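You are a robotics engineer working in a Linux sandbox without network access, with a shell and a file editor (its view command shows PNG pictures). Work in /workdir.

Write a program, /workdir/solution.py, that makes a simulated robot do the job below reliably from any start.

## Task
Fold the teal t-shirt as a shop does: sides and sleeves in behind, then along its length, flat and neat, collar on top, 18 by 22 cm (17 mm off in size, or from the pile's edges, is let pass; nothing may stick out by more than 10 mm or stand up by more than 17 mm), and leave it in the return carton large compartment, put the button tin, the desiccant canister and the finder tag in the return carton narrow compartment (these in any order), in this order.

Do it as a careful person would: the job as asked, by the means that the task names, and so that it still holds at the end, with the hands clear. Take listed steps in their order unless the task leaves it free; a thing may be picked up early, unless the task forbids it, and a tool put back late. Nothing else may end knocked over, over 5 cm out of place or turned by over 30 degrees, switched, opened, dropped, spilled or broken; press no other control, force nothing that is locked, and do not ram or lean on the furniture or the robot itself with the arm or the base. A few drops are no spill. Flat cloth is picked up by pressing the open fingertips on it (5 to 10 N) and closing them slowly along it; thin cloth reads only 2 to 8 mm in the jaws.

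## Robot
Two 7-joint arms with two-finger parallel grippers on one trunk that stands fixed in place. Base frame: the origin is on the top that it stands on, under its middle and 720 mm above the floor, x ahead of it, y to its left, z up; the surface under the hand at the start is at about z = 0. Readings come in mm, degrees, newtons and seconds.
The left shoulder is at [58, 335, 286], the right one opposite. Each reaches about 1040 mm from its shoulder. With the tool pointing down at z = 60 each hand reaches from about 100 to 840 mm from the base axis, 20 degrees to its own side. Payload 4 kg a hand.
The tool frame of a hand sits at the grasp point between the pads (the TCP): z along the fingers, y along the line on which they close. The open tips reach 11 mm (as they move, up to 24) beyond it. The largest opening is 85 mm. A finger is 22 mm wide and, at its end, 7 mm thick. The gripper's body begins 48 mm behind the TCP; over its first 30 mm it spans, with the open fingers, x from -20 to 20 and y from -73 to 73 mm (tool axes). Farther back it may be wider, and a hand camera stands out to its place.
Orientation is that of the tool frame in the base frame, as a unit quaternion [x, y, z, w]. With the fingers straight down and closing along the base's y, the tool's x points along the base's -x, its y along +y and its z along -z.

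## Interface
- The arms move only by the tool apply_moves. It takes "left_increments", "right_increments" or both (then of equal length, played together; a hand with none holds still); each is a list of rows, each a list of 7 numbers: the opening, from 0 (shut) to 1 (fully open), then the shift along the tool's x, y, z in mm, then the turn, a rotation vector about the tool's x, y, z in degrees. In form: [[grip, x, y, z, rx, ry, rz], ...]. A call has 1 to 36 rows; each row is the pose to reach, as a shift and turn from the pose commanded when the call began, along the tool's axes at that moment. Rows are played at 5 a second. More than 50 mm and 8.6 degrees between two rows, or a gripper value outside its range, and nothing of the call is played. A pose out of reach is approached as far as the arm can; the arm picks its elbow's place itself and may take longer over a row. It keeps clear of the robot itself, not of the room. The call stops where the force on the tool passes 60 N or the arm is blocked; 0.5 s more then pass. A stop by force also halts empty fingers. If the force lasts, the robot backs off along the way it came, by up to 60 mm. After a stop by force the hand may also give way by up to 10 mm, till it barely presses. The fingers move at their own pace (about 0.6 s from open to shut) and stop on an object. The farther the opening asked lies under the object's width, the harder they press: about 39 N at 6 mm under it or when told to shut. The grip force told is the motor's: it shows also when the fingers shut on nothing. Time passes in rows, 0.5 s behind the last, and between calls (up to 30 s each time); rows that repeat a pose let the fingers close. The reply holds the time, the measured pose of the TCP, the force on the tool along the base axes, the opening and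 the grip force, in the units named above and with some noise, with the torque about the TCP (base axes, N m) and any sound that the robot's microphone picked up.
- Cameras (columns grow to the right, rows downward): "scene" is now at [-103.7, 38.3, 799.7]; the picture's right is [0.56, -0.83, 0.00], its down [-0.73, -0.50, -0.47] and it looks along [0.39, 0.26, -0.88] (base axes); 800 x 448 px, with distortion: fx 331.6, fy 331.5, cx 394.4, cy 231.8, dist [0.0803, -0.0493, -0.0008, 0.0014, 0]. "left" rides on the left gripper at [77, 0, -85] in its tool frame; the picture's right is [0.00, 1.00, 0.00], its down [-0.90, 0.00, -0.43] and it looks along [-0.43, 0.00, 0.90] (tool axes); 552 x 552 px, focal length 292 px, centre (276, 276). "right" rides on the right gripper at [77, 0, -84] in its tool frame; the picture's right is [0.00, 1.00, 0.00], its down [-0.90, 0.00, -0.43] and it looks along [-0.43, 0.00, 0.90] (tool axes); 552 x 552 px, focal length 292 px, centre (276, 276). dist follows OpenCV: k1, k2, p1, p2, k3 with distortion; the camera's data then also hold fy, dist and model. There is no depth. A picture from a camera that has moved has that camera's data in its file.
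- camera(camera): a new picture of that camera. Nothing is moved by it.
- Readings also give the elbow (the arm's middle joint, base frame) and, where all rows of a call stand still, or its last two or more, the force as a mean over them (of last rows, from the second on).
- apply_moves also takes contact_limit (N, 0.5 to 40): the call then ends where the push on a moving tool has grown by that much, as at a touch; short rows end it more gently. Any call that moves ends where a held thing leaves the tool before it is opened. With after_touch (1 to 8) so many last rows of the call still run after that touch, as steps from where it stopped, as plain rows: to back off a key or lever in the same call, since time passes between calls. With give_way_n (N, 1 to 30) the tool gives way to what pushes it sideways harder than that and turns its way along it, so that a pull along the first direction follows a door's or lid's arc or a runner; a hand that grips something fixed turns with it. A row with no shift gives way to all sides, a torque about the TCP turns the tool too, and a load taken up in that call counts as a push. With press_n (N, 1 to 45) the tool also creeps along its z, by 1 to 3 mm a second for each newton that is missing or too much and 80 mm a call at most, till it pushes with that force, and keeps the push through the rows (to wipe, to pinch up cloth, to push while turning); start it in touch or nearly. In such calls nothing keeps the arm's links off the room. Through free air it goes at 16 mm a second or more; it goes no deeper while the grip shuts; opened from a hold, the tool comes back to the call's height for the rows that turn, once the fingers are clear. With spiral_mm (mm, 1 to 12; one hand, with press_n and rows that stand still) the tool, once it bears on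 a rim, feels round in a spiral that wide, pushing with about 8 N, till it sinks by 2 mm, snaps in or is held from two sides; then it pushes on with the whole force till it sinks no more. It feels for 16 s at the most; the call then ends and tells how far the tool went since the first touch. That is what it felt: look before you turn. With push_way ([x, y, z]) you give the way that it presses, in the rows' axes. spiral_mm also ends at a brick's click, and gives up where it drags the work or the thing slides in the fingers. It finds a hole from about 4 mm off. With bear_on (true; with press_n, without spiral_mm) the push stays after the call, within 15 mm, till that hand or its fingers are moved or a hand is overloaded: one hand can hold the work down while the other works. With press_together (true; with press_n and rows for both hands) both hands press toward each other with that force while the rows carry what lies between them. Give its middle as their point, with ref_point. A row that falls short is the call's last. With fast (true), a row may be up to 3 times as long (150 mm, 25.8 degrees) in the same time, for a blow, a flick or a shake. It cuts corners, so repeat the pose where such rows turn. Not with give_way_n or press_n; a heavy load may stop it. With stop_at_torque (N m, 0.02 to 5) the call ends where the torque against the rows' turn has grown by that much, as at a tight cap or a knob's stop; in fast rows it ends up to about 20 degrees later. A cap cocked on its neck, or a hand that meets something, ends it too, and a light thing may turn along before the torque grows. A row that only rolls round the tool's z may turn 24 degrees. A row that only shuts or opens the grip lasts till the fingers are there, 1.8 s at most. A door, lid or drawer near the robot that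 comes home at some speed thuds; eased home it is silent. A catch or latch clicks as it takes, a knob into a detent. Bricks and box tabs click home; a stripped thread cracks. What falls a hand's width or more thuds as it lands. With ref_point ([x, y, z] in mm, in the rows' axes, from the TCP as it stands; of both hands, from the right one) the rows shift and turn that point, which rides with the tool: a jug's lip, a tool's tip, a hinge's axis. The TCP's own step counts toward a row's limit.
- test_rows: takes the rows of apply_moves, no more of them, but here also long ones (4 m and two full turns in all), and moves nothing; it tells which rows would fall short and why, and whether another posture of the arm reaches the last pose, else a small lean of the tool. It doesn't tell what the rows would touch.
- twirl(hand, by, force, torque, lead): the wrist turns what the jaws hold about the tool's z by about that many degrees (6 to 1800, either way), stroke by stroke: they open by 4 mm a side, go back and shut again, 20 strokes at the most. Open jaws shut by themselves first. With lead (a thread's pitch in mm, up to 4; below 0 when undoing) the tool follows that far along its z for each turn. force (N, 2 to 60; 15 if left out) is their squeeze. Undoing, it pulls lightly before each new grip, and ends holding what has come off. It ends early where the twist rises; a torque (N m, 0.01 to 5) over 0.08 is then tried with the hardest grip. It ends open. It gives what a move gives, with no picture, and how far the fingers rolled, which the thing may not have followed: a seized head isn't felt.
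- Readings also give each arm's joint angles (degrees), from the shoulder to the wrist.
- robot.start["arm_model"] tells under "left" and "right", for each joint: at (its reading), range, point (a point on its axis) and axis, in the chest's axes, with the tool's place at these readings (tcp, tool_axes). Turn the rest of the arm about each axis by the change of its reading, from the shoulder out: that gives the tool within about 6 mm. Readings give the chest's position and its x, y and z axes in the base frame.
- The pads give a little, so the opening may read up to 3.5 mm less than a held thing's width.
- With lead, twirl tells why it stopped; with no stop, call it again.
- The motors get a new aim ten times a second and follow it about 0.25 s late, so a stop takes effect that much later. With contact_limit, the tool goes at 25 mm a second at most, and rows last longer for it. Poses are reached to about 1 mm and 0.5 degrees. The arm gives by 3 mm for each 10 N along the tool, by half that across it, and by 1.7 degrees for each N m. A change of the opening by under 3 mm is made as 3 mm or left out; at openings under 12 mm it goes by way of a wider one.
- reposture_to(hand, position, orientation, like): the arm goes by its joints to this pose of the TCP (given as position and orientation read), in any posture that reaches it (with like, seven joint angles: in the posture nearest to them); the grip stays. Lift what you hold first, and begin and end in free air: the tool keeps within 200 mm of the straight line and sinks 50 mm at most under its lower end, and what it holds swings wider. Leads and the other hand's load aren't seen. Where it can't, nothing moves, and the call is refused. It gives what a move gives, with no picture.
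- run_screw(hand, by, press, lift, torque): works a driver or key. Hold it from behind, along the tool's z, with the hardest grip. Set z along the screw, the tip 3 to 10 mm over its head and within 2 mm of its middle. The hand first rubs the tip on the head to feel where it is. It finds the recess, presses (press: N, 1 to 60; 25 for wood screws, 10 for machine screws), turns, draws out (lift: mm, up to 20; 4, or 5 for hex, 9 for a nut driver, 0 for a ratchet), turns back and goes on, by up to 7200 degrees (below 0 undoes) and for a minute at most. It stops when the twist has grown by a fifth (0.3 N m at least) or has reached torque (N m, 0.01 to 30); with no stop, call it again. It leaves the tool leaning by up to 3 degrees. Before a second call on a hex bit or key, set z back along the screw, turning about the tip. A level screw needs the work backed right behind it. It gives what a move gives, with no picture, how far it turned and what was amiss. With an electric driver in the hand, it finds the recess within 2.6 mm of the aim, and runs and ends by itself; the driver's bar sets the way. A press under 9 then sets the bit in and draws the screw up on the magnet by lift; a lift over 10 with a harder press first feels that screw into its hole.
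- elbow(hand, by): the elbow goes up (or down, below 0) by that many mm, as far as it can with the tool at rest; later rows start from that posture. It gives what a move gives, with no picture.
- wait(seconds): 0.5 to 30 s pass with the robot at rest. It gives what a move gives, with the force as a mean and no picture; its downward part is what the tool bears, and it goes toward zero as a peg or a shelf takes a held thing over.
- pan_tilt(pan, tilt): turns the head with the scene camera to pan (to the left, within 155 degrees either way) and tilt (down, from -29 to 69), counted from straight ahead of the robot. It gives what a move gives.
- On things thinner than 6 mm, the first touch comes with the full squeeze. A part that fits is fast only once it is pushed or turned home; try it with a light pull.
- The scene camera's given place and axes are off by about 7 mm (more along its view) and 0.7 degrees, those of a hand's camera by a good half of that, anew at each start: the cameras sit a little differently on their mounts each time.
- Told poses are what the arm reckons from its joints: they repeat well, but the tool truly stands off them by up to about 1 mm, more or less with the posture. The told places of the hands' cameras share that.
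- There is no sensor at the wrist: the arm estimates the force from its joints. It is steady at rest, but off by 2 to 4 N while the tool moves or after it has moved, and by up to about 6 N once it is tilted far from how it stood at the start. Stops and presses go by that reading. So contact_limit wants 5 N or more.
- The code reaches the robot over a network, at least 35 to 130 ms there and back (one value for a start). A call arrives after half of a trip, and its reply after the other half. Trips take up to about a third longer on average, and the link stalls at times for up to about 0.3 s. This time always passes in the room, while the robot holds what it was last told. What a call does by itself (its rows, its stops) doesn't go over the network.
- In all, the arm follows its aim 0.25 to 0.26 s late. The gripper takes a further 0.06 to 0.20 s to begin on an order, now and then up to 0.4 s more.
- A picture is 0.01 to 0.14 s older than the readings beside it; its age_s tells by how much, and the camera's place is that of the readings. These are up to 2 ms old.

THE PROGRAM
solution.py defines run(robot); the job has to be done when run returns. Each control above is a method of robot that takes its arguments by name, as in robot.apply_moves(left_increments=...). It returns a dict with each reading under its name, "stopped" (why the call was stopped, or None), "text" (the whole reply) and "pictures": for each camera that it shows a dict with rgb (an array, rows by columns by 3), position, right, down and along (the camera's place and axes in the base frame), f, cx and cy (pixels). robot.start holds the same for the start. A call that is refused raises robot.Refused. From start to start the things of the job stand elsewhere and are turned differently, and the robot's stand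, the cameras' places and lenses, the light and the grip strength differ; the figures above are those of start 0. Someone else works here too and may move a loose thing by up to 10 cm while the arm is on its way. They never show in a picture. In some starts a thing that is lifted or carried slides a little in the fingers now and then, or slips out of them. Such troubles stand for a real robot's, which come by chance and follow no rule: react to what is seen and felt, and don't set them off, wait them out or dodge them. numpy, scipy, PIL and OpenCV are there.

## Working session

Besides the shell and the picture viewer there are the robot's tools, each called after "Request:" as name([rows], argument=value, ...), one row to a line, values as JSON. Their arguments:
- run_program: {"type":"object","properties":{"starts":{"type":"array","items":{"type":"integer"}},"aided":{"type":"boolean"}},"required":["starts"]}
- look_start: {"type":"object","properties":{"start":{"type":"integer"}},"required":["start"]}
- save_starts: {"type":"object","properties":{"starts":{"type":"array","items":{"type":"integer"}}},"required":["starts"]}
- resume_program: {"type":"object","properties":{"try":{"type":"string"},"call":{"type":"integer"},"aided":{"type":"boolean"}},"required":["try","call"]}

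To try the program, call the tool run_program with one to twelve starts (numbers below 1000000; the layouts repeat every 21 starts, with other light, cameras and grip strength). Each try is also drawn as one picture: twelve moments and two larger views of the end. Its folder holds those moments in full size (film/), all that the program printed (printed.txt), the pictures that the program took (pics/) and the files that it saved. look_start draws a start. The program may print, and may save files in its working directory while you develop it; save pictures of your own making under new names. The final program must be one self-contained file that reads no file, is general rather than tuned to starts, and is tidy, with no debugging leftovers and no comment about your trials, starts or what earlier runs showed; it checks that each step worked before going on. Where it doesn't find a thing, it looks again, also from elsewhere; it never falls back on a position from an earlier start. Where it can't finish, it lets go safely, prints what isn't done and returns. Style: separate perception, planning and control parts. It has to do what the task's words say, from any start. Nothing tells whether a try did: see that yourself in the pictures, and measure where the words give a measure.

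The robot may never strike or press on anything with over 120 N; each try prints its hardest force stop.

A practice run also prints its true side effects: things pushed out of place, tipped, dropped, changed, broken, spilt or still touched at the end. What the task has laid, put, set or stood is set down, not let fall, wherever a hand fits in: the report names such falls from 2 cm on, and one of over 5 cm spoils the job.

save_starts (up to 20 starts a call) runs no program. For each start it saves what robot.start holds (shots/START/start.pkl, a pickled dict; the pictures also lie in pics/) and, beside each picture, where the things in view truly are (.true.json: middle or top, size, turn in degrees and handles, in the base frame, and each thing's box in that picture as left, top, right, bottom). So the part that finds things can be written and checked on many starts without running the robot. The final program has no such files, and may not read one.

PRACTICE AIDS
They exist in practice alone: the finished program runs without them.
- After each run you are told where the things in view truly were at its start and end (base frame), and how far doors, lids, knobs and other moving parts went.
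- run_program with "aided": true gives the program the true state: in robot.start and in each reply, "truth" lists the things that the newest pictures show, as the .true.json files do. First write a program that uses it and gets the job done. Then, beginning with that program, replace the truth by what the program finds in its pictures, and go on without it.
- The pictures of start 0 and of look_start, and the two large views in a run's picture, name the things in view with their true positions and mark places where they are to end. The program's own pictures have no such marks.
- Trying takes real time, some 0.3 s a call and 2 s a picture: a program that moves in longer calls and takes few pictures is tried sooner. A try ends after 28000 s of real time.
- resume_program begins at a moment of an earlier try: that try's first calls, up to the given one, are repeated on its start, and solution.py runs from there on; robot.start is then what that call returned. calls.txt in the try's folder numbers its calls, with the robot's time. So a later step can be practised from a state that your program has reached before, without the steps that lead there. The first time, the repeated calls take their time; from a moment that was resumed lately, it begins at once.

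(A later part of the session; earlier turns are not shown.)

Request:
run_program(starts=[112,113,114,115,116])

```text
start 112: the program ran to its end; ended at 2060 s after 896 calls; force stops 0; side effects: none; picture: runs/044_start112/film.png
truly, at the start (base frame, mm): return carton large compartment top [447.0, 380.0, 4.0], turned -135.0 degrees; teal t-shirt middle [144.0, 123.0, 26.0], its own corners (two of the hem, then the upper outer ends) [[142.0, 104.0, 1.0], [189.0, 151.0, 1.0], [219.0, 181.0, 5.0], [89.0, 40.0, 1.0]], the middle of its top edge [255.0, 151.0, 1.0], 24% lying open; button tin middle [169.0, 479.0, 10.0], turned 78.0 degrees; return carton narrow compartment top [331.0, 496.0, 4.0], turned -135.0 degrees; desiccant canister middle [248.0, 532.0, 17.0], turned 8.0 degrees; finder tag middle [339.0, 614.0, 11.0], turned 57.0 degrees; return carton middle [426.0, 402.0, 18.0], turned -135.0 degrees
truly, at the end (base frame, mm): return carton large compartment top [448.0, 381.0, 4.0], turned -135.0 degrees; teal t-shirt middle [451.0, 384.0, 14.0], its own corners (two of the hem, then the upper outer ends) [[344.0, 440.0, 18.0], [395.0, 485.0, 15.0], [398.0, 365.0, 18.0], [494.0, 430.0, 13.0]], the middle of its top edge [376.0, 449.0, 19.0], 28% lying open; button tin middle [283.0, 449.0, 14.0], turned -12.0 degrees; return carton narrow compartment top [332.0, 497.0, 4.0], turned -135.0 degrees; desiccant canister middle [379.0, 545.0, 21.0], turned -37.0 degrees; finder tag middle [333.0, 500.0, 15.0], turned -45.0 degrees; return carton middle [426.0, 403.0, 18.0], turned -135.0 degrees
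t-shirt: pile of 175 by 226 mm, 9 mm stick out
t-shirt: stopped in row 3 (left hand): the held thing left the tool; the commanded pose is now the measured one
t-shirt: the left hand has no hold of the t-shirt
t-shirt: pile of 186 by 218 mm, 9 mm stick out
t-shirt: the fingers would come too near to the carton
the right arm keeps its posture: it found no way there; nothing moved
t-shirt: pile of 188 by 218 mm, 5 mm stick out
t-shirt: pile of 189 by 218 mm, 5 mm stick out
done

start 113: the program ran to its end; ended at 1468 s after 598 calls; force stops 0; side effects: none; picture: runs/044_start113/film.png
truly, at the start (base frame, mm): return carton large compartment top [518.0, 451.0, 4.0], turned -135.0 degrees; teal t-shirt middle [162.0, 138.0, 26.0], its own corners (two of the hem, then the upper outer ends) [[164.0, 120.0, 1.0], [201.0, 176.0, 1.0], [223.0, 211.0, 5.0], [125.0, 46.0, 1.0]], the middle of its top edge [265.0, 189.0, 1.0], 24% lying open; button tin middle [199.0, 445.0, 10.0], turned 42.0 degrees; return carton narrow compartment top [402.0, 567.0, 4.0], turned -135.0 degrees; desiccant canister middle [355.0, 660.0, 17.0], turned 83.0 degrees; finder tag middle [406.0, 685.0, 11.0], turned 41.0 degrees
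truly, at the end (base frame, mm): return carton large compartment top [518.0, 451.0, 4.0], turned -135.0 degrees; teal t-shirt middle [510.0, 454.0, 15.0], its own corners (two of the hem, then the upper outer ends) [[422.0, 520.0, 13.0], [448.0, 557.0, 21.0], [476.0, 425.0, 18.0], [535.0, 510.0, 15.0]], the middle of its top edge [439.0, 519.0, 18.0], 26% lying open; button tin middle [354.0, 519.0, 14.0], turned -48.0 degrees; return carton narrow compartment top [402.0, 567.0, 4.0], turned -135.0 degrees; desiccant canister middle [450.0, 614.0, 21.0], turned 38.0 degrees; finder tag middle [404.0, 567.0, 15.0], turned -44.0 degrees; return carton middle [496.0, 473.0, 18.0], turned -135.0 degrees
t-shirt: pile of 185 by 219 mm, 8 mm stick out
t-shirt: pile of 181 by 216 mm, 4 mm stick out
t-shirt: pile of 182 by 216 mm, 5 mm stick out
done

start 114: the program ran to its end; ended at 1706 s after 681 calls; force stops 0; side effects: none; picture: runs/044_start114/film.png
truly, at the start (base frame, mm): return carton large compartment top [518.0, 451.0, 4.0], turned -135.0 degrees; teal t-shirt middle [219.0, 227.0, 26.0], its own corners (two of the hem, then the upper outer ends) [[219.0, 208.0, 1.0], [261.0, 260.0, 1.0], [288.0, 293.0, 5.0], [171.0, 140.0, 1.0]], the middle of its top edge [327.0, 267.0, 1.0], 24% lying open; button tin middle [224.0, 489.0, 10.0], turned -41.0 degrees; return carton narrow compartment top [402.0, 566.0, 4.0], turned -135.0 degrees; desiccant canister middle [291.0, 593.0, 17.0], turned 165.0 degrees; finder tag middle [400.0, 714.0, 11.0], turned -52.0 degrees
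truly, at the end (base frame, mm): return carton large compartment top [518.0, 451.0, 4.0], turned -135.0 degrees; teal t-shirt middle [502.0, 463.0, 14.0], its own corners (two of the hem, then the upper outer ends) [[410.0, 522.0, 12.0], [464.0, 579.0, 15.0], [458.0, 419.0, 17.0], [517.0, 513.0, 16.0]], the middle of its top edge [439.0, 544.0, 13.0], 27% lying open; button tin middle [354.0, 520.0, 14.0], turned -86.0 degrees; return carton narrow compartment top [402.0, 567.0, 4.0], turned -135.0 degrees; desiccant canister middle [452.0, 614.0, 21.0], turned 120.0 degrees; finder tag middle [402.0, 570.0, 15.0], turned -46.0 degrees; return carton middle [496.0, 473.0, 18.0], turned -135.0 degrees
t-shirt: stopped in row 7 (right hand): the held thing left the tool; the commanded pose is now the measured one
t-shirt: pile of 187 by 218 mm, 3 mm stick out
the right arm keeps its posture: it found no way there; nothing moved
t-shirt: pile of 192 by 213 mm, 3 mm stick out
t-shirt: pile of 191 by 212 mm, 3 mm stick out
done

start 115: the program ran to its end; ended at 338 s after 167 calls; force stops 0; side effects: none; picture: runs/044_start115/film.png
truly, at the start (base frame, mm): return carton large compartment top [518.0, 451.0, 4.0], turned -135.0 degrees; teal t-shirt middle [199.0, 129.0, 26.0], its own corners (two of the hem, then the upper outer ends) [[202.0, 110.0, 1.0], [235.0, 168.0, 1.0], [256.0, 205.0, 5.0], [167.0, 35.0, 1.0]], the middle of its top edge [299.0, 185.0, 1.0], 24% lying open; button tin middle [246.0, 443.0, 10.0], turned -29.0 degrees; return carton narrow compartment top [402.0, 567.0, 4.0], turned -135.0 degrees; desiccant canister middle [252.0, 525.0, 17.0], turned -61.0 degrees; finder tag middle [419.0, 700.0, 11.0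], turned -47.0 degrees
truly, at the end (base frame, mm): return carton large compartment top [518.0, 451.0, 4.0], turned -135.0 degrees; teal t-shirt middle [520.0, 453.0, 15.0], its own corners (two of the hem, then the upper outer ends) [[412.0, 497.0, 15.0], [455.0, 541.0, 20.0], [483.0, 404.0, 17.0], [539.0, 498.0, 13.0]], the middle of its top edge [445.0, 528.0, 20.0], 26% lying open; button tin middle [354.0, 522.0, 14.0], turned -119.0 degrees; return carton narrow compartment top [402.0, 567.0, 4.0], turned -135.0 degrees; desiccant canister middle [450.0, 618.0, 21.0], turned -106.0 degrees; finder tag middle [403.0, 571.0, 15.0], turned -45.0 degrees; return carton middle [496.0, 473.0, 18.0], turned -135.0 degrees
t-shirt: pile of 180 by 220 mm, 8 mm stick out
t-shirt: pile of 179 by 220 mm, 7 mm stick out
done

start 116: the program ran to its end; ended at 1981 s after 830 calls; force stops 0; side effects: none; picture: runs/044_start116/film.png
truly, at the start (base frame, mm): return carton large compartment top [518.0, 451.0, 4.0], turned -135.0 degrees; teal t-shirt middle [176.0, 159.0, 26.0], its own corners (two of the hem, then the upper outer ends) [[180.0, 140.0, 1.0], [211.0, 199.0, 1.0], [231.0, 237.0, 5.0], [147.0, 64.0, 1.0]], the middle of its top edge [274.0, 218.0, 1.0], 24% lying open; button tin middle [214.0, 514.0, 10.0], turned -49.0 degrees; return carton narrow compartment top [402.0, 567.0, 4.0], turned -135.0 degrees; desiccant canister middle [289.0, 559.0, 17.0], turned -44.0 degrees; finder tag middle [426.0, 701.0, 11.0], turned 155.0 degrees; return carton middle [496.0, 473.0, 18.0], turned -135.0 degrees
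truly, at the end (base frame, mm): return carton large compartment top [518.0, 451.0, 4.0], turned -135.0 degrees; teal t-shirt middle [520.0, 453.0, 14.0], its own corners (two of the hem, then the upper outer ends) [[425.0, 515.0, 10.0], [478.0, 560.0, 16.0], [468.0, 432.0, 17.0], [553.0, 502.0, 13.0]], the middle of its top edge [448.0, 517.0, 14.0], 27% lying open; button tin middle [360.0, 514.0, 14.0], turned 41.0 degrees; return carton narrow compartment top [402.0, 567.0, 4.0], turned -135.0 degrees; desiccant canister middle [450.0, 617.0, 21.0], turned -91.0 degrees; finder tag middle [403.0, 570.0, 15.0], turned 135.0 degrees; return carton middle [496.0, 473.0, 18.0], turned -135.0 degrees
truly, parts that move: power unit switch turns from -14 (shut) to 14 (open) degrees: -14 at the start, -14 to -14 on the way, -14 at the end
t-shirt: the side fold is off its line
t-shirt: pile of 191 by 218 mm, 10 mm stick out
t-shirt: pile of 186 by 220 mm, 5 mm stick out
t-shirt: the left hand has no hold of the t-shirt
t-shirt: stopped in row 23 (left hand): the held thing left the tool; the commanded pose is now the measured one
t-shirt: pile of 188 by 214 mm, 4 mm stick out
t-shirt: pile of 188 by 214 mm, 3 mm stick out
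done
```

```bash
cd /workdir; python - <<'E'
import glob, cv2, numpy as np
tiles=[]
for s in range(112,117):
    f=sorted(glob.glob(f'runs/044_start{s}/pics/*_left.png'))[-1]
    im=cv2.imread(f)[55:335,156:396]
    im=cv2.resize(im,None,fx=2.2,fy=2.2,interpolation=cv2.INTER_CUBIC)
    cv2.putText(im,str(s),(5,25),0,0.9,(0,255,255),2)
    tiles.append(im)
tiles.append(0*tiles[0])
cv2.imwrite('/tmp/a.png',np.vstack([np.hstack(tiles[i:i+3]) for i in range(0,6,3)]))
E
md5sum solution.py runs/044_start112/solution.py
```

```text
336a5f26cc495087446e3e72e3248706  solution.py
336a5f26cc495087446e3e72e3248706  runs/044_start112/solution.py
```

View /tmp/a.png

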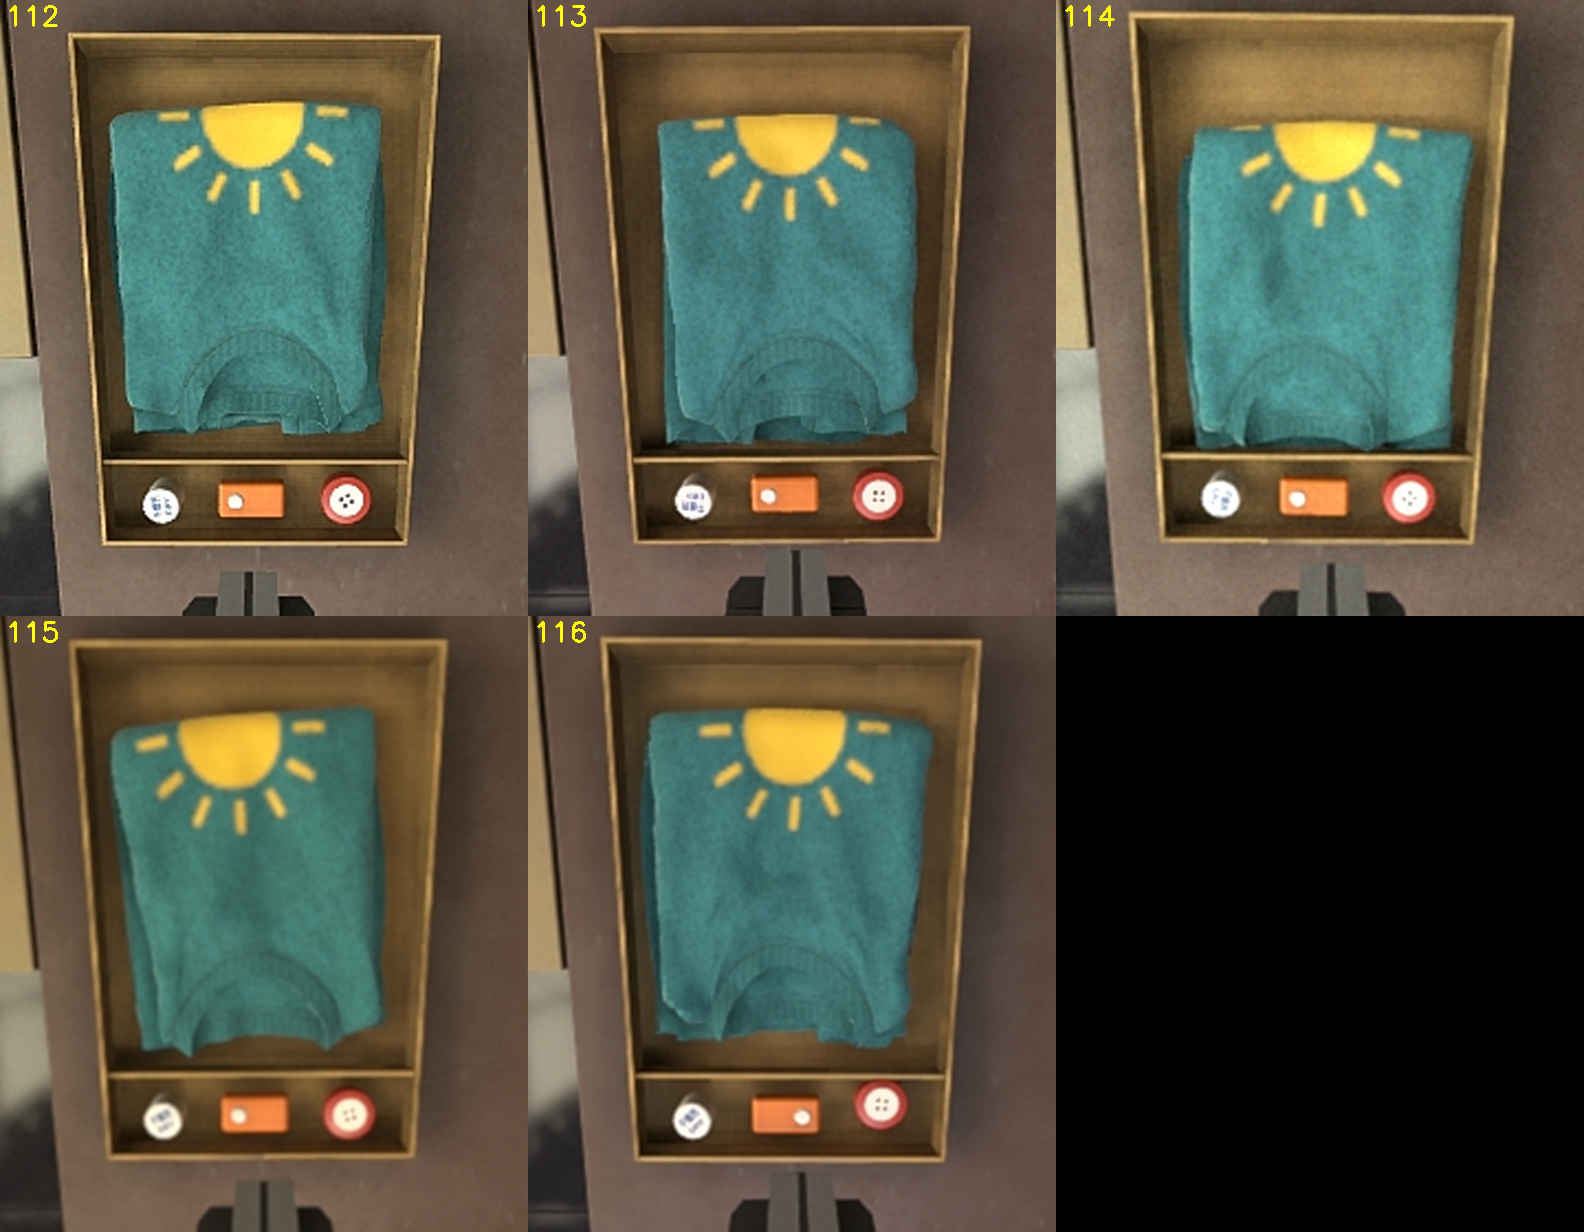

